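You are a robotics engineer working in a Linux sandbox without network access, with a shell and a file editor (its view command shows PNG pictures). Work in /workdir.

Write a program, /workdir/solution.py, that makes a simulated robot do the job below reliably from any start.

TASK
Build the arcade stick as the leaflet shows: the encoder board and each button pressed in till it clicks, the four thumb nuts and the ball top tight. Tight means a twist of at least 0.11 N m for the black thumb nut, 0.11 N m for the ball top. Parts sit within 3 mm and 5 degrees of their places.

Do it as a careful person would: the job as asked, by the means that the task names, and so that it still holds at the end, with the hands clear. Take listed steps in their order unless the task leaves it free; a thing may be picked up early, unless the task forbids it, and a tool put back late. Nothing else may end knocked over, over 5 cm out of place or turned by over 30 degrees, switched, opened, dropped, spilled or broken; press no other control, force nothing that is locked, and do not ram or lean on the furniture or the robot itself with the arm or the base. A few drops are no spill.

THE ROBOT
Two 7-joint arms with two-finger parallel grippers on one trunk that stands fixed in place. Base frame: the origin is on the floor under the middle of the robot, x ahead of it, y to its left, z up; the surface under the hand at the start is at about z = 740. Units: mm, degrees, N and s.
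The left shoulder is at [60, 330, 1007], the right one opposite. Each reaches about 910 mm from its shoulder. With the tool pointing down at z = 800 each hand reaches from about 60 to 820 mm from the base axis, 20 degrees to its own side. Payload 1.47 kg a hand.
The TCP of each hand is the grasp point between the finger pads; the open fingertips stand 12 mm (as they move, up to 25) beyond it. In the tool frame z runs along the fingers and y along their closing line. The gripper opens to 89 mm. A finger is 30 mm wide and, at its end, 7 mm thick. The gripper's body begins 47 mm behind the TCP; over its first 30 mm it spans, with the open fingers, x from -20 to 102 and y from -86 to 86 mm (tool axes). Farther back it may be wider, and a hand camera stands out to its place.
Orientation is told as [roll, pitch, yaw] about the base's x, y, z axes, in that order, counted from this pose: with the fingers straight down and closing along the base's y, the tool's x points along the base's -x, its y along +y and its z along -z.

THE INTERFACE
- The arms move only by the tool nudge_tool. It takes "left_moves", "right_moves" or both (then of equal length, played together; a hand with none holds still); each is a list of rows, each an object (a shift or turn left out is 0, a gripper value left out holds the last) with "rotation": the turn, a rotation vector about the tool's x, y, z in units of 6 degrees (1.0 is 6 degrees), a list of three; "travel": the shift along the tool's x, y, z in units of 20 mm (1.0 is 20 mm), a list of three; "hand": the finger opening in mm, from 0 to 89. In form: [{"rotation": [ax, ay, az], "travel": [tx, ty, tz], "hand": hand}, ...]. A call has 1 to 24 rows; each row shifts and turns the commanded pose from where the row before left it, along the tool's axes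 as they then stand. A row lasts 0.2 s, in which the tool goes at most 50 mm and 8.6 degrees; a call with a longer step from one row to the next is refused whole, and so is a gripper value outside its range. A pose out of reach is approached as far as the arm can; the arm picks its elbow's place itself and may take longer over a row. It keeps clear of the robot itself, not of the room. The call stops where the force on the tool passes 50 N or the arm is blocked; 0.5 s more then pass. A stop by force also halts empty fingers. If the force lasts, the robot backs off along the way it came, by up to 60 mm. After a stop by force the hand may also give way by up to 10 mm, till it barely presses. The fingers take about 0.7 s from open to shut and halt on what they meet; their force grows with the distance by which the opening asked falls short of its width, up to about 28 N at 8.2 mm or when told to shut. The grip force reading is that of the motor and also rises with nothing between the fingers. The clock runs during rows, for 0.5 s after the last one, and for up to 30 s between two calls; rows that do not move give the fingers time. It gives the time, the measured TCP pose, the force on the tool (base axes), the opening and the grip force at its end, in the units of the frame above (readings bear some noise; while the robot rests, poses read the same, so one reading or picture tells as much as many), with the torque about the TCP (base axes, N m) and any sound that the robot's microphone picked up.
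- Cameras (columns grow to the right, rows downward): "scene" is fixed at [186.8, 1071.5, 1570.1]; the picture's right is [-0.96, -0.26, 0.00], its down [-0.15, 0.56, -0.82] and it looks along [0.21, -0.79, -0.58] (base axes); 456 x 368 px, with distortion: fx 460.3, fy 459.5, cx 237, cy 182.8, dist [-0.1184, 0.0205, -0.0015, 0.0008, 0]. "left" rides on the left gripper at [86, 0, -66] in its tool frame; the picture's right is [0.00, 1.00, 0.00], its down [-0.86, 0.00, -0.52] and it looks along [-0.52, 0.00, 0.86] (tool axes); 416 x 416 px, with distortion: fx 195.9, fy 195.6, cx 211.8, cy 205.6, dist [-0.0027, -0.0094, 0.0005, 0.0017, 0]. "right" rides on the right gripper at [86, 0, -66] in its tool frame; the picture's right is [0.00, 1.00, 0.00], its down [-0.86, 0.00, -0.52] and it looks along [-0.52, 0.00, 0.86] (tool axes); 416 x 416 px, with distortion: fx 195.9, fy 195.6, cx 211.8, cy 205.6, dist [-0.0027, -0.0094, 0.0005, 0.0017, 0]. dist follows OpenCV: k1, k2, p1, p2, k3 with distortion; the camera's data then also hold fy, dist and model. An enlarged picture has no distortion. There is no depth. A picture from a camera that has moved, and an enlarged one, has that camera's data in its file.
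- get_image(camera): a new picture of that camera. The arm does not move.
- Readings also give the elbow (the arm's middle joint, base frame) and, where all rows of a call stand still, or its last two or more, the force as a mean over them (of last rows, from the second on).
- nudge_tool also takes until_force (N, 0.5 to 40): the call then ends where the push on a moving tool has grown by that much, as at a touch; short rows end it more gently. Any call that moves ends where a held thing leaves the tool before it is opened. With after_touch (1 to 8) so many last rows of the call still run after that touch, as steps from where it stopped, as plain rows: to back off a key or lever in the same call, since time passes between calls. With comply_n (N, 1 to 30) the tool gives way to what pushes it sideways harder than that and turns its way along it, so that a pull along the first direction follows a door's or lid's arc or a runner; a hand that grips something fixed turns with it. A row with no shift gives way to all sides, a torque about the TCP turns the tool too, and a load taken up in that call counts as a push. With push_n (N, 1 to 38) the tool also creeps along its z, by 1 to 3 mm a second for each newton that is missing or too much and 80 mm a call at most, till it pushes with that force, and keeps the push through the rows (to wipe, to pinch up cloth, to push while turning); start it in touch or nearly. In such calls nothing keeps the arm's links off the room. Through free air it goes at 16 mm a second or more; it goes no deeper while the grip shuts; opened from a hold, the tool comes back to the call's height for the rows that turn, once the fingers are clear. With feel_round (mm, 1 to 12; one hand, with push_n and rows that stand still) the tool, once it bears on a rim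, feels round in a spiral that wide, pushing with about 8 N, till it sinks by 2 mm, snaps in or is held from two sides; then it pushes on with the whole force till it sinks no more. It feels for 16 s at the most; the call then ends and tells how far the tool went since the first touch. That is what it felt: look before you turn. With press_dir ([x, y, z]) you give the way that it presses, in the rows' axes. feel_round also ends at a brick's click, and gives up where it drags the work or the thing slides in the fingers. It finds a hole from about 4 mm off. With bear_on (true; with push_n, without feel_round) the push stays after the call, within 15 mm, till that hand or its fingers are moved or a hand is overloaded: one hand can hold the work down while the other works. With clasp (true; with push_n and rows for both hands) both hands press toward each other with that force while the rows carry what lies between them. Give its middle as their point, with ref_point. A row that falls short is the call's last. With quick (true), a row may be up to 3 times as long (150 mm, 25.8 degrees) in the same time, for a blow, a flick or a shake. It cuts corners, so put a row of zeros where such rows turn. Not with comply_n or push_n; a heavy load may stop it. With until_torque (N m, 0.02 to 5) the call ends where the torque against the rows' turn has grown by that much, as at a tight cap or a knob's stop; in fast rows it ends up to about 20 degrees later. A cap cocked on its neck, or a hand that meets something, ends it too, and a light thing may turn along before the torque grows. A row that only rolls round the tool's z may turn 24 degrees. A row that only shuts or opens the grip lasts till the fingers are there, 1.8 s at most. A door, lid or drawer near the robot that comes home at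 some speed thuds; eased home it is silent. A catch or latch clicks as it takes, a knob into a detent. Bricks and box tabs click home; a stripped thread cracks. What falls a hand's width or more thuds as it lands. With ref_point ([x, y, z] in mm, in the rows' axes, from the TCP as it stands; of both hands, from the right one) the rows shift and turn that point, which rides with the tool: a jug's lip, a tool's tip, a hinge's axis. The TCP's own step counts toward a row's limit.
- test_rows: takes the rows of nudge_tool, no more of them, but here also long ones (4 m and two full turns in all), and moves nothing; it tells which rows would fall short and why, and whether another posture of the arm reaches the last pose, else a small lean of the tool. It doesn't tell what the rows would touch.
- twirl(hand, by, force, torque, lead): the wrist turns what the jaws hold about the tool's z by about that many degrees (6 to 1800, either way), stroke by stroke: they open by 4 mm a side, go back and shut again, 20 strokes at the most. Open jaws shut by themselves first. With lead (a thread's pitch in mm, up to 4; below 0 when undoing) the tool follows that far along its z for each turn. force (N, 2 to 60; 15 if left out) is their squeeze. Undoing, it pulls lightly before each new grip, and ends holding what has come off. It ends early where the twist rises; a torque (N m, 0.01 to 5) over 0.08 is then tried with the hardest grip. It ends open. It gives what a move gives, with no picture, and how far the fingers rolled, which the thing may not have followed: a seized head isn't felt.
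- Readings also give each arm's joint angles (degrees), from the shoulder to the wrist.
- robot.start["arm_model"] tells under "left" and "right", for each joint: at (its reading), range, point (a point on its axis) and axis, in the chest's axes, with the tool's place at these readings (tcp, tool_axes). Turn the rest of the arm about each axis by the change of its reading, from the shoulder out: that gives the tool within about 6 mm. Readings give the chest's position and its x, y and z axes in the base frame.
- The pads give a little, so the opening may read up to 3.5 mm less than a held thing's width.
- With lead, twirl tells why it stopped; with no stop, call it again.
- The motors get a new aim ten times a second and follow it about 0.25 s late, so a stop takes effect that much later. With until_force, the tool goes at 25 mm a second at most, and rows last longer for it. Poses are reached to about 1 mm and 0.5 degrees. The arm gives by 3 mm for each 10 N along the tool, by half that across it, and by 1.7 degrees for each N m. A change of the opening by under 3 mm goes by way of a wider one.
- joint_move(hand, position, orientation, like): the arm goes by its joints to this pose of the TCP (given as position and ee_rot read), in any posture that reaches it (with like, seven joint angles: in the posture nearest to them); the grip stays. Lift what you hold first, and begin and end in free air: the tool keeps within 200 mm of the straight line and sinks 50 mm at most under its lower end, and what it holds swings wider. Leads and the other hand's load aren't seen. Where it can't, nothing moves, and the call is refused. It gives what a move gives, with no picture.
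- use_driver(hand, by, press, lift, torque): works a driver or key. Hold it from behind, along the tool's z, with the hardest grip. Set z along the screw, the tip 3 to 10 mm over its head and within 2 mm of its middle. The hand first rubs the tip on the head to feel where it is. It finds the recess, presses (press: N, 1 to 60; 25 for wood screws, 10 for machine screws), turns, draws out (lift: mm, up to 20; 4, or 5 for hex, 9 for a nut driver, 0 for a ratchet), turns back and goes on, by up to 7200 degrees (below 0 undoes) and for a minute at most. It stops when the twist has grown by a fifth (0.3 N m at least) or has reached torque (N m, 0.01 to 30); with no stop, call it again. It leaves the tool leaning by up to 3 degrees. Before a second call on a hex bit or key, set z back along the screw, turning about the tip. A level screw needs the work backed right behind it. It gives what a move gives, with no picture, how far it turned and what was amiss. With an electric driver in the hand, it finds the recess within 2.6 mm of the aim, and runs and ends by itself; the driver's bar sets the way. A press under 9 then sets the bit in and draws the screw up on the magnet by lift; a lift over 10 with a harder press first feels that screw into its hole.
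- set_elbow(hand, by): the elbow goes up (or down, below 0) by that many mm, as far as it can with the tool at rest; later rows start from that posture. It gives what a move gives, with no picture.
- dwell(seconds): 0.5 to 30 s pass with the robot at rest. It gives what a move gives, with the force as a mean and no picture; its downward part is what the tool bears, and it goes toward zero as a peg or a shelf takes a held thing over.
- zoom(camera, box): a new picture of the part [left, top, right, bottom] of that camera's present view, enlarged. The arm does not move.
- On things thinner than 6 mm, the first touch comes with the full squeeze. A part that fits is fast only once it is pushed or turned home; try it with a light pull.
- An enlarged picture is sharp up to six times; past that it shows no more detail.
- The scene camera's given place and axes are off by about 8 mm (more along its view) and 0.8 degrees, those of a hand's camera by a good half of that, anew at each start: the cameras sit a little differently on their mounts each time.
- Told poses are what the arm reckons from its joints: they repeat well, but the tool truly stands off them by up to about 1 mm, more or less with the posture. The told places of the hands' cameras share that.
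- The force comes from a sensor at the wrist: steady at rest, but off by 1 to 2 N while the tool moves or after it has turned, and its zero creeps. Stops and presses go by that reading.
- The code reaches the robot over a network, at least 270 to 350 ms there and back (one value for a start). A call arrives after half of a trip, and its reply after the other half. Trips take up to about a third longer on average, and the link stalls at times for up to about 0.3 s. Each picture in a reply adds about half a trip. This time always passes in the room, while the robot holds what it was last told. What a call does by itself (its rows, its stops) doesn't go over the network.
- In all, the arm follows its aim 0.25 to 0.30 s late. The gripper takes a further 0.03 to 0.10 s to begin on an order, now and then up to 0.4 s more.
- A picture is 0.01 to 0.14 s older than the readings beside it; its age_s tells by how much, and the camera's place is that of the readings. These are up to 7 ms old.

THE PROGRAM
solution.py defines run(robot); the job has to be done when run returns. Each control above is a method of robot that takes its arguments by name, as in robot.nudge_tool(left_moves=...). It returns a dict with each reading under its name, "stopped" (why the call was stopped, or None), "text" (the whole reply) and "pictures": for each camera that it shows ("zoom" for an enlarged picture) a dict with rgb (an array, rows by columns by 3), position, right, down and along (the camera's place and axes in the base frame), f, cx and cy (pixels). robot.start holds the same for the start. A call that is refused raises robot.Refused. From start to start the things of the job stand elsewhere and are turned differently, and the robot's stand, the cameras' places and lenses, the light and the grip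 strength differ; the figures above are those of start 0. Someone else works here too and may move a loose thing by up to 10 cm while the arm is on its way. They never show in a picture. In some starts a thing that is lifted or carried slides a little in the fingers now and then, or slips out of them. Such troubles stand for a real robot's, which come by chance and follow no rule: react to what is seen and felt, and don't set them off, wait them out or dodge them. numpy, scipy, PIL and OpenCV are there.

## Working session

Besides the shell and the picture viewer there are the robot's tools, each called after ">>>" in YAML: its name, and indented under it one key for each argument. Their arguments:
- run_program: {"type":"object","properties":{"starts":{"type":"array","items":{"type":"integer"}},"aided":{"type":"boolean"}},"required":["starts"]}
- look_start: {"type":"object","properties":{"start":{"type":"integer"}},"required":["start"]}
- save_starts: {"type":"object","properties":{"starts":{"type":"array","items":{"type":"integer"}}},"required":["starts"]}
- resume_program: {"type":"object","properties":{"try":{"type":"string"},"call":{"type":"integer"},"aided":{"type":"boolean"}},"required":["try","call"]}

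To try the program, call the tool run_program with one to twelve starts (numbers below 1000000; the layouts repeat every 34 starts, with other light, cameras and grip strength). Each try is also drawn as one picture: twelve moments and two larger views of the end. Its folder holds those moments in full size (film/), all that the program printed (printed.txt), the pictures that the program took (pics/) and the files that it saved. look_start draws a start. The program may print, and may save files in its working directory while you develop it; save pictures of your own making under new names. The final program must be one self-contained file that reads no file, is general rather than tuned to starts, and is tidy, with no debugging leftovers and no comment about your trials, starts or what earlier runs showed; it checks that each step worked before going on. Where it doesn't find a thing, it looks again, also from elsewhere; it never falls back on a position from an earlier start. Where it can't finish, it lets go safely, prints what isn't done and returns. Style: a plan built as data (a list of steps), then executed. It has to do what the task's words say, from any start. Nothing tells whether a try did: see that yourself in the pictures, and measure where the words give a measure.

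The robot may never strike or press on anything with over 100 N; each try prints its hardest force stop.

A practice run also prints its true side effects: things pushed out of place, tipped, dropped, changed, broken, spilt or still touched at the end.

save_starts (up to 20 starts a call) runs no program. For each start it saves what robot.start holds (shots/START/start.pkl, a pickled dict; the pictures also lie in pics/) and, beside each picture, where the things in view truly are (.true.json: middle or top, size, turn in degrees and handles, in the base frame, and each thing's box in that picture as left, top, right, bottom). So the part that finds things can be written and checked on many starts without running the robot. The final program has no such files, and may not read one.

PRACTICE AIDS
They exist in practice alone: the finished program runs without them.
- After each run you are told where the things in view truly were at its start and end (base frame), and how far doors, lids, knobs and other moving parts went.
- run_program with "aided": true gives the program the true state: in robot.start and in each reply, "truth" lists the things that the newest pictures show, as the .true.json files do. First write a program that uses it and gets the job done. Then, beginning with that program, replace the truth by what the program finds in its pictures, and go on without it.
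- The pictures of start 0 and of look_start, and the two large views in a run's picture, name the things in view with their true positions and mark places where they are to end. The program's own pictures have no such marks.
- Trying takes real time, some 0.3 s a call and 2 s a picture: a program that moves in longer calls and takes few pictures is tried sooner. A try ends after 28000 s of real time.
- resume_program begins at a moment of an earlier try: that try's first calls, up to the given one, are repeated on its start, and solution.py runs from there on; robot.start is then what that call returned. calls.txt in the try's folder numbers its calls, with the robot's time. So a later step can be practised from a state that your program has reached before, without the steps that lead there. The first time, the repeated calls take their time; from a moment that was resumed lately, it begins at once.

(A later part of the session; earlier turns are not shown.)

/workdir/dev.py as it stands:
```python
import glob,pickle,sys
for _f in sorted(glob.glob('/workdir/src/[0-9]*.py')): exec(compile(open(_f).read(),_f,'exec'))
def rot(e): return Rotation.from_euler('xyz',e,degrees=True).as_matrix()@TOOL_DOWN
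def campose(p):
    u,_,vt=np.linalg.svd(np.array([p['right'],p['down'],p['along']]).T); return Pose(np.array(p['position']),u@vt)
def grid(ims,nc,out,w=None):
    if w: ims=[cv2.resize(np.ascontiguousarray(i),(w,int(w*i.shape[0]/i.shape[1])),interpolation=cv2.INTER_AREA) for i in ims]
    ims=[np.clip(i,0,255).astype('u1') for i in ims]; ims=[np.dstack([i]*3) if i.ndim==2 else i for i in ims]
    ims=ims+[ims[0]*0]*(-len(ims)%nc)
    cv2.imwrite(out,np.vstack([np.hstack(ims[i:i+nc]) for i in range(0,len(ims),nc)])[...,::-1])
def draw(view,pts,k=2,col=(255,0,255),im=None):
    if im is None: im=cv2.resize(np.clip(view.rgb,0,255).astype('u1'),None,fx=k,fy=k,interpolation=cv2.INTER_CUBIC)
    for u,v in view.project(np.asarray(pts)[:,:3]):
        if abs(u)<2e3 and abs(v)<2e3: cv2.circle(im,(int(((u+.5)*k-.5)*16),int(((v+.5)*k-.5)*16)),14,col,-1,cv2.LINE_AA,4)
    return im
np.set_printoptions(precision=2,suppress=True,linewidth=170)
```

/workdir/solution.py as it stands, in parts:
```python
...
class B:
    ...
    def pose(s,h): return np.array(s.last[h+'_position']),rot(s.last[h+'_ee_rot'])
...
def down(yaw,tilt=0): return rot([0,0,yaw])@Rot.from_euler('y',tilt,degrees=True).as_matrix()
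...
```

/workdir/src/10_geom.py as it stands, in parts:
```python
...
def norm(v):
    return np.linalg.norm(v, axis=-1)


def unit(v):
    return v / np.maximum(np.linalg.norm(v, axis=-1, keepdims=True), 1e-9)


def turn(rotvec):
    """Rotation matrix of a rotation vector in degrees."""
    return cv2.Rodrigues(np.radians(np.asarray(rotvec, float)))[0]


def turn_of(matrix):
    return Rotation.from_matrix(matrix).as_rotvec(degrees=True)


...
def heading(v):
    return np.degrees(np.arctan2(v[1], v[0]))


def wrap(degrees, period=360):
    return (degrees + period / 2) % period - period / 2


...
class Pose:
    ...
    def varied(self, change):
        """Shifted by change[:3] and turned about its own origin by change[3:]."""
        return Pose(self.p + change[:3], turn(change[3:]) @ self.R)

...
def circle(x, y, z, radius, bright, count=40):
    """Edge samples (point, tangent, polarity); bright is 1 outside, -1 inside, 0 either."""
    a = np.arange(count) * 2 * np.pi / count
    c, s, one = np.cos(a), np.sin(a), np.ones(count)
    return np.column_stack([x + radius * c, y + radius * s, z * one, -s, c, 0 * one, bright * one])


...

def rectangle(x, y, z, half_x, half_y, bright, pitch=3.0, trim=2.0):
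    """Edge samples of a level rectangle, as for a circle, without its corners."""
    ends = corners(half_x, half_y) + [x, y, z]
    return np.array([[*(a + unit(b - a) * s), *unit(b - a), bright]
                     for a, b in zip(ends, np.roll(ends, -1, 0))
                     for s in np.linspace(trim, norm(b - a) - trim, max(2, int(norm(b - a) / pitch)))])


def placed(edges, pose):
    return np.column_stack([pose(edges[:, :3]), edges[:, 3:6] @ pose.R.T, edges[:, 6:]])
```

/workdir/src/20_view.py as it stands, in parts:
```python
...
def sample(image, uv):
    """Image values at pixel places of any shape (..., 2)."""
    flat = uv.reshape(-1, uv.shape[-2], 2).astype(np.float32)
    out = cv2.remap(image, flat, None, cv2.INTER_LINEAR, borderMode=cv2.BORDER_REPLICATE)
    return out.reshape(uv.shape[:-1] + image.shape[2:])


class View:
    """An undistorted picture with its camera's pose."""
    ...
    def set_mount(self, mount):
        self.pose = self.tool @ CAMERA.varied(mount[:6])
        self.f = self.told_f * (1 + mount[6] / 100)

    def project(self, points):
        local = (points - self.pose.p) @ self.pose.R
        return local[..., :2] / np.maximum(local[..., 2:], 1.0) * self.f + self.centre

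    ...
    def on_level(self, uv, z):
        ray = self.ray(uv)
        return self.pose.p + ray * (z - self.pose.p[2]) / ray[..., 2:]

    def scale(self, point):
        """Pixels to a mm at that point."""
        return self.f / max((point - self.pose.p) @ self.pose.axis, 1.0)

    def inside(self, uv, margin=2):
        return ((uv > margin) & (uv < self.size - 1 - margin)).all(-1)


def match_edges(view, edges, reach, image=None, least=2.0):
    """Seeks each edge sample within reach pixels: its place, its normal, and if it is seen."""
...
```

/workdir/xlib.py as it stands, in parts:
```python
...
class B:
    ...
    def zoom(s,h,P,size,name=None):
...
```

```bash
cd /workdir
cat > /tmp/m.py <<'E'
from dev import *
d=pickle.load(open('runs/006_start0/data.pkl','rb'))
ML=vec(-6.18,4.39,4.52,.09,-.4,.52,-.1); MR=vec(6.45,-3.38,-9.72,-.14,-.14,.14,.48)
CL=Pose(vec(432.82,55.51,804.68),turn([0,0,-.46])); CR=Pose(vec(432.21,56,805.38),turn([0,0,-.21]))
def V(p,h):
    C=CL if h=='l' else CR
    return View(p,Pose(vec(0,0,805))@C.inv@campose(p)@CAMERA.inv,89,ML if h=='l' else MR)
vs={k:V(p,k[0]) for k,p in d.items()}
for i,f in enumerate(sorted(glob.glob('runs/004_start0/z*.pkl'))): vs[i+1]=V(pickle.load(open(f,'rb')),'l' if i<7 else 'r')
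def tri(*obs):
    A=np.zeros((3,3));b=np.zeros(3)
    for k,u,v in obs:
        r=vs[k].ray([u,v]); M=np.eye(3)-np.outer(r,r); A+=M; b+=M@vs[k].pose.p
    return np.linalg.solve(A,b)
def fitg(keys,model,x,reaches=(6,3,2),vis=None,img=None):
    x=np.array(x,float)
    for reach in reaches:
        e=model(x); M=[(vs[k],*match_edges(vs[k],e,reach,None if img is None else vs[k].rgb@np.float32(img),least=4)) for k in keys]
        if vis: M=[(v,q,n,ok&(vis*((v.pose.p-e[:,:3])*np.cross(e[:,3:6],Z)).sum(1)>0)) for v,q,n,ok in M]
        r=least_squares(lambda x:np.concatenate([((v.project(model(x)[:,:3])-q)*n).sum(1)[ok] for v,q,n,ok in M]),x,loss='cauchy',f_scale=reach/4); x=r.x
    return x,np.median(abs(r.fun)).round(2)
def ortho(v,x0,x1,y0,y1,z,res):
    xs=np.arange(x1,x0,-res); ys=np.arange(y1,y0,-res); G=np.dstack(np.meshgrid(xs,ys,[z],indexing='ij'))
    im=np.clip(sample(v.rgb,v.project(G)),0,255).astype('u1'); return im
E
cat /tmp/m.py - > /tmp/m1.py <<'E'
cal=[f'left_cal{i}' for i in range(6)]
print('sockets')
for y in (-5,-75): print(fitg(cal+[1,3,5],lambda x:circle(*x,-1),[0,y,762,4.5],(8,4,2)))
print('seat',fitg(cal+[1,2,5],lambda x:rectangle(*x,0),[0,85,766,29.5,29.5],(6,3,2),vis=-1))
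print('panel',fitg(['left_sur0','left_sur1','left_over',6,7],lambda x:rectangle(*x,-1,3,10),[-25,290,776,130,85],vis=-1,img=[1,0,0]))
v=vs[6]
for u,w,r in [(198,85,11),(292,110,12),(289,162,12),(152,182,15),(205,182,15),(173,233,15),(223,233,15),(175,280,15),(222,280,15),(169,324,15),(215,324,15),(93,16,2.6),(314,15,2.6),(121,347,2.6),(291,347,2.6)]:
    p=v.on_level([u,w],776); x,e=fitg(['left_sur0','left_sur1',6,7],lambda x:circle(x[0],x[1],776,x[2],1),[p[0],p[1],r],vis=1,img=[0,1,0]); print(x-[-25,290,0],e)
print('stud tip',tri((4,45,93),(25,230,287)),'base',tri((4,103,130),(25,230,235)))
print('stud',tri(('left_cal0',57,99),('left_cal2',50,116),('left_cal3',72,106),(1,333,298)))
for k,pts in {'left_cal0':[(91,350),(134,350),(177,350),(219,350),(267,350),(325,351)]}.items():
    for p in pts: print('peg',vs[k].on_level(p,757))
print('peg',vs[15].on_level((99,250),760))
print('foam',vs['right_sur2'].on_level([(112,281),(171,280),(171,310),(114,310)],763))
print('mat',vs['left_sur0'].on_level([(68,322)],751),vs['left_sur1'].on_level([(57,241)],751),vs['right_sur3'].on_level([(222,333)],751),vs['right_sur2'].on_level([(222,249)],751))
print('leaflet',vs['right_sur1'].on_level([(133,215)],741),vs['left_sur1'].on_level([(172,110)],741))
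print('tray',tri(('right_sur2',298,150),('right_sur2',298,151)) if 0 else vs['right_sur2'].on_level([(295,200),(310,200)],740))
E
python3 /tmp/m1.py
```

```text
sockets
(array([  0.11,  -5.71, 764.36,   5.02]), np.float64(0.19))
(array([  0.02, -77.6 , 764.19,   5.02]), np.float64(0.09))Traceback (most recent call last):
  File "/tmp/m1.py", line 28, in <module>
    print('seat',fitg(cal+[1,2,5],lambda x:rectangle(*x,0),[0,85,766,29.5,29.5],(6,3,2),vis=-1))
                 ~~~~^^^^^^^^^^^^^^^^^^^^^^^^^^^^^^^^^^^^^^^^^^^^^^^^^^^^^^^^^^^^^^^^^^^^^^^^^^
  File "/tmp/m1.py", line 20, in fitg
    r=least_squares(lambda x:np.concatenate([((v.project(model(x)[:,:3])-q)*n).sum(1)[ok] for v,q,n,ok in M]),x,loss='cauchy',f_scale=reach/4); x=r.x
    return func(*args, **kwargs)
    result = trf(vector_fun.fun, vector_fun.jac, x0, f0, J0, lb, ub, ftol, xtol,
                 gtol, max_nfev, x_scale, loss_function, tr_solver,
                 tr_options.copy(), verbose, callback=callback_wrapped)
    return trf_no_bounds(
        fun, jac, x0, f0, J0, ftol, xtol, gtol, max_nfev, x_scale,
        loss_function, tr_solver, tr_options, verbose, callback=callback)
    f_new = fun(x_new)
    self._update_fun()
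    ~~~~~~~~~~~~~~~~^^
    self.f = self.fun_wrapped(xp_copy(self.x))
             ~~~~~~~~~~~~~~~~^^^^^^^^^^^^^^^^^
    return np.atleast_1d(self.fun(x))
                         ~~~~~~~~^^^
    return self.f(x, *self.args, **self.kwargs)
           ~~~~~~^^^^^^^^^^^^^^^^^^^^^^^^^^^^^^
  File "/tmp/m1.py", line 20, in <lambda>
    r=least_squares(lambda x:np.concatenate([((v.project(model(x)[:,:3])-q)*n).sum(1)[ok] for v,q,n,ok in M]),x,loss='cauchy',f_scale=reach/4); x=r.x
                                               ~~~~~~~~~~~~~~~~~~~~~~~~~^~
ValueError: operands could not be broadcast together with shapes (660,2) (76,2) 
```

```bash
cd /workdir; python3 - <<'E'
s=open('src/10_geom.py').read()
s=s.replace("bright, pitch=3.0, trim=2.0)","bright, count=20, trim=2.0)").replace("max(2, int(norm(b - a) / pitch)))","count)")
open('src/10_geom.py','w').write(s)
E
sed -i 's/rectangle(\*x,-1,3,10)/rectangle(*x,-1,50,10)/' /tmp/m1.py; python3 /tmp/m1.py 2>&1 | tail -40
```

```text
sockets
(array([  0.11,  -5.71, 764.36,   5.02]), np.float64(0.19))
(array([  0.02, -77.6 , 764.19,   5.02]), np.float64(0.09))
seat (array([ -373.94, -1555.68,   776.86,   401.95,  1662.24]), np.float64(0.28))
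panel (array([-27.41, 289.54, 775.51, 129.85,  85.13]), np.float64(0.32))
[-80.05  -5.13  11.86] 0.26
[-64.24  60.73  12.05] 0.22
[-30.41  60.71  11.99] 0.23
[-16.21 -40.07  15.29] 0.23
[-16.3   -1.22  15.13] 0.1
[ 20.94 -25.88  15.51] 0.29
[20.61 12.86 15.16] 0.23
[ 57.72 -25.93  15.44] 0.29
[57.62 12.95 15.31] 0.26
[ 94.71 -31.39  15.36] 0.37
[94.58  7.63 15.22] 0.39
[-119.9   -74.13    2.32] 0.38
[-119.95   72.07    2.32] 0.32
[115.52 -73.34   2.7 ] 0.66
[115.34  72.53   2.45] 0.59
stud tip [ -72.17 -117.19  817.97] base [ -72.07 -117.5   805.42]
stud [  -7.02   32.86 1012.18]
peg [-146.42  148.81  757.  ]
peg [-146.5   100.64  757.  ]
peg [-146.58   52.53  757.  ]
peg [-146.66    5.6   757.  ]
peg [-146.75  -47.96  757.  ]
peg [-148.1  -112.73  757.  ]
peg [-108.71 -344.65  760.  ]
foam [[ 117.2  -302.08  763.  ]
 [ 118.28 -359.13  763.  ]
 [  89.34 -358.19  763.  ]
 [  89.21 -301.64  763.  ]]
mat [[-195.76  406.25  751.  ]] [[140.62 408.37 751.  ]] [[-192.56 -409.03  751.  ]] [[ 146.9  -408.48  751.  ]]
leaflet [[ 176.09 -112.44  741.  ]] [[246.   298.67 741.  ]]
tray [[ 191.89 -478.64  740.  ]
 [ 191.94 -493.12  740.  ]]
```

```bash
cd /workdir; cat > src/40_arm.py <<'E'


# ---------------------------------------------------------------- arms

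JOINT_LOW = vec(-170, -63, -170, 28, -160, -85, -171)
JOINT_HIGH = vec(170, 110, 170, 177.5, 160, 170, 171)


class Trouble(Exception):
    """Something did not go as it should; the step may be tried again."""


def fingertip(opening):
    """How far the fingertips stand beyond the TCP: they swing on their links."""
    return np.sqrt(54.7 ** 2 - (opening / 2 - 9.5) ** 2) - 29.5


class Chain:
    """An arm's kinematics, with the elbow kept in an upright plane."""

    def __init__(self, model, chest):
        self.at, self.points, self.axes = vec(*model["at"]), chest(model["point"]), unit(model["axis"] @ chest.R.T)
        self.tool = chest @ Pose(vec(*model["tcp"]), vec(*model["tool_axes"]).T)
        self.shoulder = self.points[0]

    def forward(self, joints):
        link, points, axes = Pose(np.zeros(3)), [], []
        for point, axis, change in zip(self.points, self.axes, joints - self.at):
            points.append(link(point))
            axes.append(link.R @ axis)
            link = link @ Pose(np.zeros(3)).turned(turn(axis * change), point)
        return link @ self.tool, np.array(points), np.array(axes)

    def solve(self, pose):
        """Joint angles that reach the pose with room to spare, or None."""
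        if norm(pose(Z * -247) - self.shoulder) > 718:
            return None
        bearing, sense, free = heading(pose(Z * -247) - self.shoulder), np.sign(self.axes[0, 2]), [0, 1, 3, 4, 5, 6]
        joints = vec(sense * bearing, 10, 0, 120, 0, 50, sense * (180 - (pose.yaw - bearing) % 360))
        for _ in range(25):
            tool, points, axes = self.forward(joints)
            miss = np.r_[(pose.p - tool.p) / 300, cv2.Rodrigues(pose.R @ tool.R.T)[0].ravel()]
            if np.abs(miss).max() < 1e-3:
                joints[6] = wrap(joints[6])
                return joints if ((joints > JOINT_LOW) & (joints < JOINT_HIGH)).all() else None
            jacobian = np.vstack([np.cross(axes, tool.p - points).T / 300, axes.T])[:, free]
            step = np.degrees(np.linalg.solve(jacobian.T @ jacobian + 1e-3 * np.eye(6), jacobian.T @ miss))
            joints[free] += step * min(1, 25 / np.abs(step).max())
        return None


class Arm:
    """One arm with its gripper and camera."""

    def __init__(self, robot, name):
        start = robot.start
        self.robot, self.name = robot, name
        self.chain = Chain(start["arm_model"][name], Pose(vec(*start["chest position"]), vec(*start["chest axes"]).T))
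        self.side = np.sign(self.chain.shoulder[1])
        self.mount = np.zeros(7)
        self.camera_bias = np.zeros(6)
        self.note(start)
        self.aim = self.pose

    def note(self, reply):
        def reading(key):
            return np.array(reply[f"{self.name}_{key}"], float)
        attitude = Rotation.from_euler("xyz", reading("ee_rot"), degrees=True).as_matrix()
        self.pose = Pose(reading("position"), attitude @ TOOL_DOWN)
        self.force, self.torque = reading("wrist_force"), reading("wrist_torque")
        self.opening, self.joints = float(reading("gripper_width")), reading("joint angles")
        self.stopped, self.text = reply["stopped"], reply["text"]

    def call(self, control, aim=None, **arguments):
        try:
            self.note(getattr(self.robot, control)(**arguments))
        except self.robot.Refused as refusal:
            raise Trouble(f"{control} was refused: {refusal}") from None
        self.aim = self.pose if aim is None or self.stopped or norm(aim.p - self.pose.p) > 12 else aim

    def play(self, rows, aim=None, **options):
        self.call("nudge_tool", aim, **{f"{self.name}_moves": rows}, **options)

    def move(self, *poses, step=45.0, swing_step=8.0, opening=None, **options):
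        """Goes through the poses on straight lines; tells whether nothing stopped it."""
        path = [self.aim]
        for pose in poses:
            start, rotation = path[-1], turn_of(pose.R @ path[-1].R.T)
            count = int(max(1, np.ceil(norm(pose.p - start.p) / step), np.ceil(norm(rotation) / swing_step)))
            path += [start.varied(np.r_[pose.p - start.p, rotation] * k / count) for k in range(1, count + 1)]
        grip = {} if opening is None else {"hand": float(opening)}
        for first in range(0, len(path) - 1, 24):
            part = path[first:first + 25]
            changes = [a.inv @ b for a, b in zip(part, part[1:])]
            self.play([{"travel": (c.p / 20).tolist(), "rotation": (turn_of(c.R) / 6).tolist(), **grip}
                       for c in changes], part[-1], **options)
            if self.stopped:
                return False
        return True

    def swing_to(self, pose):
        """Goes by the joints, through free air."""
        joints = self.chain.solve(pose)
        if joints is None:
            raise Trouble("a pose is out of reach")
        orientation = Rotation.from_matrix(pose.R @ TOOL_DOWN).as_euler("xyz", degrees=True)
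        self.call("joint_move", pose, hand=self.name, position=pose.p.tolist(),
                  orientation=orientation.tolist(), like=joints.tolist())

    def grip(self, opening):
        self.play([{"hand": float(np.clip(opening, 0, 89))}], self.aim)

    def rest(self, seconds=0.5):
        self.call("dwell", self.aim, seconds=seconds)

    def effort(self, *poses):
        """How far the joints must go to the first of the poses; None if one cannot be reached."""
        way = []
        for pose in poses:
            joints = self.chain.solve(pose)
            if joints is None or (way and np.abs(joints - way[-1]).max() > 100):
                return None
            way.append(joints)
        return np.abs(way[0] - self.joints).max()

    def look(self, point=None, width=0.0):
        """A picture that many mm wide round the point, or of all that the fingers leave free."""
        lens = self.robot.start["pictures"][self.name]
        side = lens["rgb"].shape[1]
        middle, half = vec(side / 2, 0), side * (width or 0.28)
        if point is not None:
            local = (self.pose @ CAMERA.varied(self.mount[:6])).inv(point)
            half = np.clip(width / 2 * lens["f"] / local[2], side / 13, side / 2)
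            middle = local[:2] / local[2] * lens["f"] + [lens["cx"], lens["cy"]]
        half = int(half)
        u, v = (int(value) for value in np.clip(middle, half, side - half))
        picture = self.robot.zoom(camera=self.name, box=[u - half, v - half, u + half, v + half])["pictures"]["zoom"]
        axes = Rotation.from_matrix(np.column_stack([picture["right"], picture["down"], picture["along"]]))
        tool = Pose(vec(*picture["position"]), axes.as_matrix()) @ CAMERA.inv
        return View(picture, tool.varied(-self.camera_bias), self.opening, self.mount)
E
cat > src/05_kit.py <<'E'

# ---------------------------------------------------------------- the kit (mm)
# The case's frame lies in the middle of its rim, with y toward the lever's end.
# The panel's frame lies on its top face and has the case's axes once it is fitted.

CASE_HALF = (85.0, 130.0)
CASE_HEIGHT = 54.0
MAT_THICKNESS = 11.0
E
cat > src/25_find.py <<'E'


# ---------------------------------------------------------------- the case

RIM = rectangle(0, 0, 0, *CASE_HALF, 1, 50, 12)
MAT_TINT = np.float32([-2.5, 1.5, 1.5])


def level_grid(low, high, z, pitch):
    xs, ys = np.arange(low[0], high[0], pitch), np.arange(low[1], high[1], pitch)
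    return np.dstack(np.meshgrid(xs, ys, [z], indexing="ij"))


def faces_camera(view, edges, up=Z):
    """Whether the upright wall under each edge sample is turned toward the camera."""
    return ((view.pose.p - edges[:, :3]) * np.cross(edges[:, 3:6], up)).sum(1) > -2


def search_level(view, edges, z, image, yaws, pitch=3.0):
    """The level pose at height z at which the edge samples match the picture best, and its score."""
    low, high = view.pose.p - 420, view.pose.p + 420
    uv = view.project(level_grid(low, high, z, pitch))
    top = cv2.GaussianBlur(sample(image, uv), (0, 0), 1.0)
    slope = np.dstack(np.gradient(top)) * view.inside(uv)[..., None]
    slope /= norm(slope)[..., None] + 3
    half, best = int(norm(edges[:, :2]).max() / pitch) + 2, (-1.0, None)
    for yaw in yaws:
        turned = placed(edges, Pose(np.zeros(3), turn(Z * yaw)))
        kernel = np.zeros((2 * half + 1, 2 * half + 1, 2), np.float32)
        cells = np.round(turned[:, :2] / pitch).astype(int) + half
        np.add.at(kernel, (cells[:, 0], cells[:, 1]), np.cross(turned[:, 3:6], Z)[:, :2] * turned[:, 6:7])
        score = cv2.matchTemplate(slope.astype(np.float32), kernel, cv2.TM_CCORR) / len(edges)
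        if score.max() > best[0]:
            cell = np.array(np.unravel_index(score.argmax(), score.shape)) + half
            best = (score.max(), Pose(vec(*(low[:2] + cell * pitch), z), turn(Z * yaw)))
    return best[1], best[0]


def calibrate(views, case):
    """The camera's mount and the case's pose that best explain the rim in all views."""
    def moved(x):
        return case.varied(np.r_[x[7:10], 0, 0, x[10]])

    def misses(x):
        rim = moved(x)(RIM[:, :3])
        out = [x[:7] * [0.05, 0.05, 0.05, 0.5, 0.5, 0.5, 5]]
        for view, (found, normal, seen) in zip(views, matches):
            view.set_mount(x[:7])
            out.append(((view.project(rim) - found) * normal).sum(1)[seen])
        return np.concatenate(out)

    x = np.zeros(11)
    for reach in (16, 10, 5, 2, 2):
        edges, matches = placed(RIM, moved(x)), []
        for view in views:
            view.set_mount(x[:7])
            found, normal, seen = match_edges(view, edges, reach, view.rgb @ MAT_TINT if reach > 2 else None, 4)
            matches.append((found, normal, seen & ~faces_camera(view, edges)))
        x = least_squares(misses, x, loss="cauchy", f_scale=reach / 3).x
    return x[:7], moved(x), np.mean(np.abs(misses(x)) < 0.7)
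E
cat > /tmp/t.py <<'E'
from dev import *
import json,time
bad=0
for s in list(range(38)):
    d=pickle.load(open(f'shots/{s}/start.pkl','rb')); p=d['pictures']['left']
    P=[t for t in json.load(open(f'shots/{s}/pics/000_scene.true.json'))['things'] if t['name']=='button panel'][0]['centre']
    v=View(p,campose(p)@CAMERA.inv,89,np.zeros(7)); t=time.time()
    pose,sc=search_level(v,RIM,805,v.rgb@MAT_TINT,np.arange(-90,90,3))
    print(s,(pose.p[:2]-P[:2]-[25,-290]).round(),pose.yaw.round(),sc.round(2),round(time.time()-t,1),end=' | ')
E
python3 /tmp/t.py
```

```text
0 [-13.  -2.] 0.0 0.78 0.4 | 1 [-10.  -3.] 0.0 0.76 0.4 | 2 [-10.  -3.] 0.0 0.67 0.4 | 3 [-2.  0.] 0.0 0.82 0.3 | 4 [-4. -5.] 0.0 0.89 0.3 | 5 [-9.  4.] 0.0 0.78 0.4 | 6 [-1.  0.] 0.0 0.83 0.4 | 7 [-9.  3.] 0.0 0.79 0.4 | 8 [-2. -2.] 0.0 0.83 0.5 | 9 [9. 3.] 0.0 0.47 0.5 | 10 [-8. -1.] 0.0 0.87 0.4 | 11 [-5. -3.] 0.0 0.85 0.5 | 12 [-15.  -5.] 0.0 0.66 0.4 | 13 [-6.  5.] 0.0 0.77 0.5 | 14 [-11.  -4.] 0.0 0.73 0.5 | 15 [-13.  -2.] 3.0 0.79 0.6 | 16 [-9.  9.] 0.0 0.71 0.6 | 17 [-4. -3.] 0.0 0.82 0.4 | 18 [-6. -4.] 0.0 0.8 0.5 | 19 [-10.  -3.] 0.0 0.86 0.4 | 20 [-0. -0.] 0.0 0.85 0.4 | 21 [-2.  3.] 0.0 0.8 0.4 | 22 [-8. -3.] 0.0 0.81 0.6 | 23 [-8. -0.] 0.0 0.8 0.7 | 24 [-2. -2.] 0.0 0.85 0.5 | 25 [-13.   4.] 3.0 0.75 0.7 | 26 [-5. 10.] 0.0 0.79 0.7 | 27 [-1.  1.] 0.0 0.83 0.7 | 28 [-2.  2.] 0.0 0.85 0.7 | 29 [-1. -8.] 0.0 0.85 0.6 | 30 [-7.  2.] 0.0 0.88 0.5 | 31 [-9. -2.] 0.0 0.88 0.4 | 32 [-5.  4.] 0.0 0.69 0.7 | 33 [-7.  4.] 0.0 0.88 0.7 | 34 [-2. -0.] 0.0 0.87 0.7 | 35 [ 1. -1.] 0.0 0.82 0.6 | 36 [-12.  -3.] 0.0 0.74 0.7 | 37 [-17.  -0.] 0.0 0.82 0.5 | 
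```

```bash
cd /workdir; cat > src/45_room.py <<'E'


# ---------------------------------------------------------------- keeping clear

@dataclass(eq=False)
class Block:
    """An obstacle that stands on the table: a rounded box up to the height of its pose."""
    pose: Pose
    half: tuple = (0.0, 0.0)
    radius: float = 0.0

    def distance(self, points):
        local = self.pose.inv(points)
        beyond = np.abs(local[..., :2]) - self.half
        aside = norm(np.maximum(beyond, 0)) + np.minimum(beyond.max(-1), 0) - self.radius
        above = local[..., 2]
        return np.where((aside > 0) & (above > 0), np.hypot(aside, above), np.maximum(aside, above))


def hand_points(opening):
    """Points on the outside of the fingers, and on the rest of the hand, in the tool frame."""
    half, tip = opening / 2, fingertip(opening)

    def mirrored(xs, ys, zs):
        return [(x, s * y, z) for x in xs for y in ys for z in zs for s in (-1, 1)]
    fingers = (mirrored((-15.7, -10, -5, 0, 5, 10, 15.7), (half, half + 6.5), (tip,))
               + mirrored((-15.7, 15.7), (half, half + 6.5), (tip - 12, tip - 25, tip - 38))
               + mirrored((-8, 0, 8), (half + 12.5,), (tip - 7, tip - 22, tip - 38)))
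    body = (mirrored((-15, 15), (half + 18,), (tip - 42,)) + mirrored((-7, 7), (half + 32, half + 47), (tip - 55,))
            + mirrored((-30, -15, 0, 15, 30), (8, 24, 46), (-47,)) + mirrored((-64, -48), (6, 18), (-78,))
            + mirrored((70, 86, 102), (6, 17), (-56,)) + mirrored((112,), (17,), (-85,))
            + mirrored((-64, 45), (35,), (-130, -250)))
    return np.array(fingers, float), np.array(body, float)


def clearance(blocks, pose, opening):
    """The least gap between the hand and the blocks; all but the fingers count as 6 mm larger."""
    fingers, body = hand_points(opening)
    points, margin = pose(np.vstack([fingers, body])), np.r_[np.zeros(len(fingers)), np.full(len(body), 6.0)]
    near = [b for b in blocks if norm((b.pose.p - pose.p)[:2]) - norm(b.half) - b.radius < 250]
    return min([(b.distance(points) - margin).min() for b in near], default=99.0)
E
cat > build.sh <<'E'
#!/bin/bash
# usage: build.sh [extra files]  -> solution.py
cd /workdir; cat src/[0-9]*.py "$@" > solution.py; python3 -m py_compile solution.py
E
cat > x_data.py <<'E'

import pickle
def run(robot):
    out={}; log=open('log.txt','w')
    L,R=Arm(robot,'left'),Arm(robot,'right'); truth=robot.start['truth']; out['truth']=truth
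    oz=robot.zoom; last={}
    def zoom(**kw):
        r=oz(**kw); last['p']=r['pictures']['zoom']; return r
    class P:
        def __getattr__(s,k): return zoom if k=='zoom' else getattr(robot,k)
    L.robot=R.robot=P()
    def shot(a,name,*args):
        v=a.look(*args); out[name]=dict(last['p'],arm=a.name,tcp=(a.pose.p,a.pose.R),opening=a.opening); return v
    def park(a): a.swing_to(Pose(vec(380,a.side*470,1040),down(180)))
    blocks=[]
    def vantage(a,point,height,slant=0,leans=(13,0,25,-10),yaws=range(0,360,30),low=870):
        best=None
        for lean in leans:
            for yaw in yaws:
                Rm=down(yaw,lean); pose=Pose(point+Z*height-turn(Z*yaw)@X*slant-Rm@CAMERA.p,Rm)
                if clearance(blocks,pose,a.opening)<15 or pose(Z*15)[2]<low-20: continue
                e=a.effort(pose)
                if e is not None and (best is None or e<best[0]): best=(e,pose)
            if best: a.swing_to(best[1]); return True
        print('no vantage',a.name,point,height,slant,file=log); return False
    park(R)
    vantage(L,vec(460,90,805),315,yaws=[180]); v=shot(L,'over',None,0.5)
    case,sc=search_level(v,RIM,805,v.rgb@MAT_TINT,np.arange(-90,90,3))
    blocks+=[Block(Pose(case.p+[145+k*20+200,50,-54+(k+1)*25]),(200,250)) for k in range(10)]
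    blocks+=[Block(Pose(a.chain.shoulder+Z*70),radius=70) for a in (L,R)]
    reds=[]
    for a in (L,R):
        vs=[]; b=heading(case.p-a.chain.shoulder); diffs=[]
        for i,(yaw,lean,h,sl) in enumerate([(180,13,260,0),(120,30,250,-30),(45,13,260,0),(240,0,260,30),(315,13,260,0)]):
            if vantage(a,case.p,h,sl,[lean,lean+10,lean-10],[b+yaw]) or vantage(a,case.p,h,sl,[lean],[b+yaw+np.sign(180-yaw)*45]):
                vs.append(shot(a,f'{a.name}_cal{i}',case.p,340)); p0=a.pose; a.rest()
                print(a.name,'cam-tcp',(vs[-1].tool.p-p0.p).round(2),(vs[-1].tool.p-a.pose.p).round(2),a.force,file=log)
        a.mount,c,q=calibrate(vs,case); out[a.name]=(a.mount,c.p,c.R,q)
        shot(a,a.name+'_fingers',a.pose(Z*10),150)
        e=c([-83,a.side*30,0]); pose=Pose(e+Z*(fingertip(0)+10),down(180))
        a.grip(0); a.swing_to(pose+Z*80); a.move(pose); f0=a.force; a.move(pose+Z*-18,step=1,until_force=3)
        print(a.name,'mount',a.mount.round(2),'case',c.p.round(2),round(c.yaw,2),round(q,2),'touch',a.pose(Z*fingertip(0))[2].round(2),f0,a.force,file=log)
        out[a.name+'_touch']=a.pose(Z*fingertip(0))[2]
        a.move(pose+Z*100,opening=60)
        for i,(x,y) in enumerate([(125,-30),(125,250),(-115,250),(-115,-30)] if a is L else [(125,-290),(-115,-290)]):
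            if vantage(a,c([x,y,-54]),340,leans=(13,5,-5,22)):
                v=shot(a,f'{a.name}_sur{i}')
                r,g,bl=v.rgb.transpose(2,0,1); n,lab,st,cen=cv2.connectedComponentsWithStats(((r>1.7*g)&(r>1.7*bl)&(r>50)).astype('u1'))
                for k in range(1,n):
                    p=v.on_level(cen[k],768)
                    if 400<st[k,4]/v.scale(p)**2<2000 and p[0]<720 and all(norm(p-q)>20 for q in reds): reds.append(p)
        todo=[(t['name'].split()[-1],np.array(t['centre'])) for t in truth if t['name']!='large button' or t['tilt'] or t['centre'][2]<760]
        todo=[(n,p) for n,p in todo if (p[1]>0)==(a is L)]
        if a is R: todo+=[('red',p) for p in reds if all(norm((p-t['centre'])[:2])>15 for t in truth)]
        else: todo+=[('seat',c([0,78,-45])),('socket',c([0,-42,-45]))]
        k=0
        while todo:
            n,p=todo.pop(int(np.argmin([norm(q-a.pose.p) for _,q in todo]))); k+=1
            w={'panel':330,'board':150,'unit':150}.get(n,110); p0=vec(p[0],p[1],751)
            if vantage(a,p0,300 if n=='panel' else 215): shot(a,f'{a.name}_{n}_{k}_top',p,w); out[f'{a.name}_{n}_{k}_top']['at']=p
            if vantage(a,p0,260 if n=='panel' else 205,135,(0,-10,10)): shot(a,f'{a.name}_{n}_{k}_obl',p,w); out[f'{a.name}_{n}_{k}_obl']['at']=p
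            if a.stopped: print('STOP',a.stopped,a.joints,file=log)
        park(a); pickle.dump(out,open('data.pkl','wb'))
E
./build.sh x_data.py
```

```text
bash: ./build.sh: Permission denied
```

>>> run_program:
  starts: [28]
  aided: true

```text
start 28: the program crashed; ended at 59 s after 34 calls; force stops 0; side effects: none; picture: runs/007_start28/film.png
truly, at the start (base frame, mm): lever unit middle [510.0, -159.0, 797.0], turned 87.0 degrees; button panel middle [408.0, 395.0, 774.0], turned 0.0 degrees; shaft sleeve middle [220.0, 70.0, 747.0], turned 91.0 degrees; dust washer middle [286.0, -5.0, 764.0], turned -90.0 degrees; encoder board middle [594.0, -303.0, 750.0], turned -141.0 degrees; black thumb nut middle [223.0, 312.0, 747.0], turned -83.0 degrees; black thumb nut middle [387.0, 286.0, 758.0], turned -120.0 degrees; black thumb nut middle [558.0, 204.0, 758.0], turned 78.0 degrees; black thumb nut middle [288.0, -109.0, 758.0], turned -105.0 degrees; large button middle [376.0, -124.0, 764.0], turned -67.0 degrees; large button middle [594.0, -139.0, 753.0], turned 20.0 degrees; large button middle [328.0, -264.0, 764.0], turned 5.0 degrees; large button middle [339.0, -210.0, 764.0], turned -99.0 degrees; large button middle [508.0, -352.0, 753.0], turned -36.0 degrees; large button middle [249.0, 211.0, 764.0], turned 106.0 degrees; large button middle [449.0, -136.0, 764.0], turned -162.0 degrees
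truly, at the end (base frame, mm): lever unit middle [510.0, -159.0, 797.0], turned 87.0 degrees; button panel middle [408.0, 395.0, 774.0], turned 0.0 degrees; shaft sleeve middle [220.0, 70.0, 747.0], turned 91.0 degrees; dust washer middle [286.0, -5.0, 764.0], turned -90.0 degrees; encoder board middle [594.0, -303.0, 750.0], turned -141.0 degrees; black thumb nut middle [223.0, 312.0, 747.0], turned -83.0 degrees; black thumb nut middle [387.0, 286.0, 758.0], turned -120.0 degrees; black thumb nut middle [558.0, 204.0, 758.0], turned 78.0 degrees; black thumb nut middle [288.0, -109.0, 758.0], turned -105.0 degrees; large button middle [376.0, -124.0, 764.0], turned -67.0 degrees; large button middle [594.0, -139.0, 753.0], turned 20.0 degrees; large button middle [328.0, -264.0, 764.0], turned 5.0 degrees; large button middle [339.0, -210.0, 764.0], turned -99.0 degrees; large button middle [508.0, -352.0, 753.0], turned -36.0 degrees; large button middle [249.0, 211.0, 764.0], turned 106.0 degrees; large button middle [449.0, -136.0, 764.0], turned -162.0 degrees
-01  1.000e-01 -3.598e+02] None 4.2
   F [-2.1, 0.6, 1.5] [-0.12, -0.24, -0.04] 613
jm left [ -6.5 -16.2   0.  131.    1.8  52.3  -7.4] [-6.8, -16.2, 0.4, 130.9, 1.8, 52.5, -7.4] [ 0.05 -0.5   0.05] [-0.1 -0.1 -0.1] None 2.9
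   F [-1.8, 0.6, 1.0] [-0.12, -0.22, -0.04] 616
jm left [ 27.4  -6.9   0.  121.5  -7.3  54.   31.1] [25.4, -7.1, 1.7, 121.9, -7.1, 53.6, 30.9] [ 0.55  1.4  -0.45] [ 1.000e-01  2.000e-01 -3.599e+02] None 3.2
   F [-1.9, 0.6, 1.1] [-0.12, -0.24, -0.05] 619
jm left [ 57.7 -49.1   0.  151.9 -11.6  70.6  61. ] [55.1, -49.5, 1.8, 152.0, -9.9, 70.4, 59.2] [-0.05  1.1   0.45] [ 1.000e-01 -0.000e+00 -3.599e+02] None 2.5
   F [-2.2, 0.7, 0.9] [-0.14, -0.28, -0.05] 622
jm left [-11.6 -25.5   0.  122.9  -0.   82.6 -11.6] [-11.1, -25.6, -0.4, 123.1, -0.1, 82.4, -11.4] [-0.3 -0.2 -0.5] [ 0.000e+00  1.000e-01 -3.599e+02] None 3.9
jm right [ 56.6   6.4   0.  100.2 -11.8  66.6  60.7] [54.0, 6.5, 2.6, 100.1, -12.2, 66.8, 60.7] [ 1.35 -1.3   0.45] [ 1.0e-01 -0.0e+00 -3.6e+02] None 3.1
   F [0.3, 1.0, -1.1] [-0.11, 0.05, -0.05] 628
jm right [ 59.8  10.5   0.  106.3 -13.4  57.3  66.5] [55.8, 10.6, 4.3, 106.2, -14.4, 57.5, 67.1] [ 0.35 -0.2  -0.35] [ 1.0e-01 -0.0e+00 -3.6e+02] None 2.6
   F [0.4, 0.6, -0.9] [-0.05, 0.07, -0.04] 631
jm right [46.3 33.7  0.  60.8  7.2 92.5 46.1] [45.4, 33.5, 1.4, 61.1, 6.6, 92.1, 46.4] [-0.45  0.5  -0.04] [-2.000e-01  0.000e+00 -3.599e+02] None 3.1
   F [0.7, -0.2, -1.3] [0.09, 0.18, -0.02] 635
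jm right [ 68.3   6.6   0.  119.3 -44.7  49.3  96.9] [66.6, 6.7, 1.9, 119.1, -45.0, 49.7, 97.3] [-0.81  0.5   0.09] [ 0.   0.1 -0.2] None 2.8
   F [1.2, 0.7, -1.2] [-0.05, 0.08, -0.07] 638
Traceback (most recent call last):
  File "solution.py", line 84, in run
    go(h,C+[dx,0,d],down(yaw,tilt)); shot(h,f'{h}_cal{i}',size=360)
    ~~^^^^^^^^^^^^^^^^^^^^^^^^^^^^^
  File "solution.py", line 75, in go
    jm(b,h,np.array(cam)-R@[86,0,-66],R); print('   F',b.last[h+'_wrist_force'],b.last[h+'_wrist_torque'],round(time.time()%1000))
    ~~^^^^^^^^^^^^^^^^^^^^^^^^^^^^^^^^^^
  File "solution.py", line 67, in jm
    b.last=b.r.joint_move(hand=h,position=list(p),orientation=list(eul(R)),like=list(q))
                                                                                ~~~~^^^
TypeError: 'NoneType' object is not iterable
```

```bash
cd /workdir; D=$(ls -d runs/* | tail -1); cat $D/log.txt
```

```text
cat: runs/007_start28/log.txt: No such file or directory
```

```bash
cd /workdir && ls -la && chmod +x build.sh && cat build.sh && wc -l src/* x_data.py dev.py
```

```text
total 68
drwxr-xr-x  8 agent agent 4096 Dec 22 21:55 .
drwxr-xr-x 22 root  root  4096 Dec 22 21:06 ..
-rw-r--r--  1 agent agent  145 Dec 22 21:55 build.sh
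-rw-r--r--  1 agent agent 1148 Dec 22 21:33 dev.py
-rw-r--r--  1 agent agent  612 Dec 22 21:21 mont.py
drwxr-xr-x  2 agent agent 4096 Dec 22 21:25 my
drwxr-xr-x  2 agent agent 4096 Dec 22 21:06 pics
drwxr-xr-x 10 agent agent 4096 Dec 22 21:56 runs
drwxr-xr-x 42 agent agent 4096 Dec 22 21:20 shots
-rw-r--r--  1 agent agent 5387 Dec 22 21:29 solution.py
drwxr-xr-x  2 agent agent 4096 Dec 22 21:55 src
drwxr-xr-x  3 agent agent 4096 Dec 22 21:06 start0
-rw-r--r--  1 agent agent 4173 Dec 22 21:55 x_data.py
-rw-r--r--  1 agent agent 3983 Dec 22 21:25 xlib.py
#!/bin/bash
# usage: build.sh [extra files]  -> solution.py
cd /workdir; cat src/[0-9]*.py "$@" > solution.py; python3 -m py_compile solution.py
    8 src/00_head.py
    8 src/05_kit.py
  108 src/10_geom.py
   64 src/20_view.py
   60 src/25_find.py
  140 src/40_arm.py
   41 src/45_room.py
   63 x_data.py
   16 dev.py
  508 total
```

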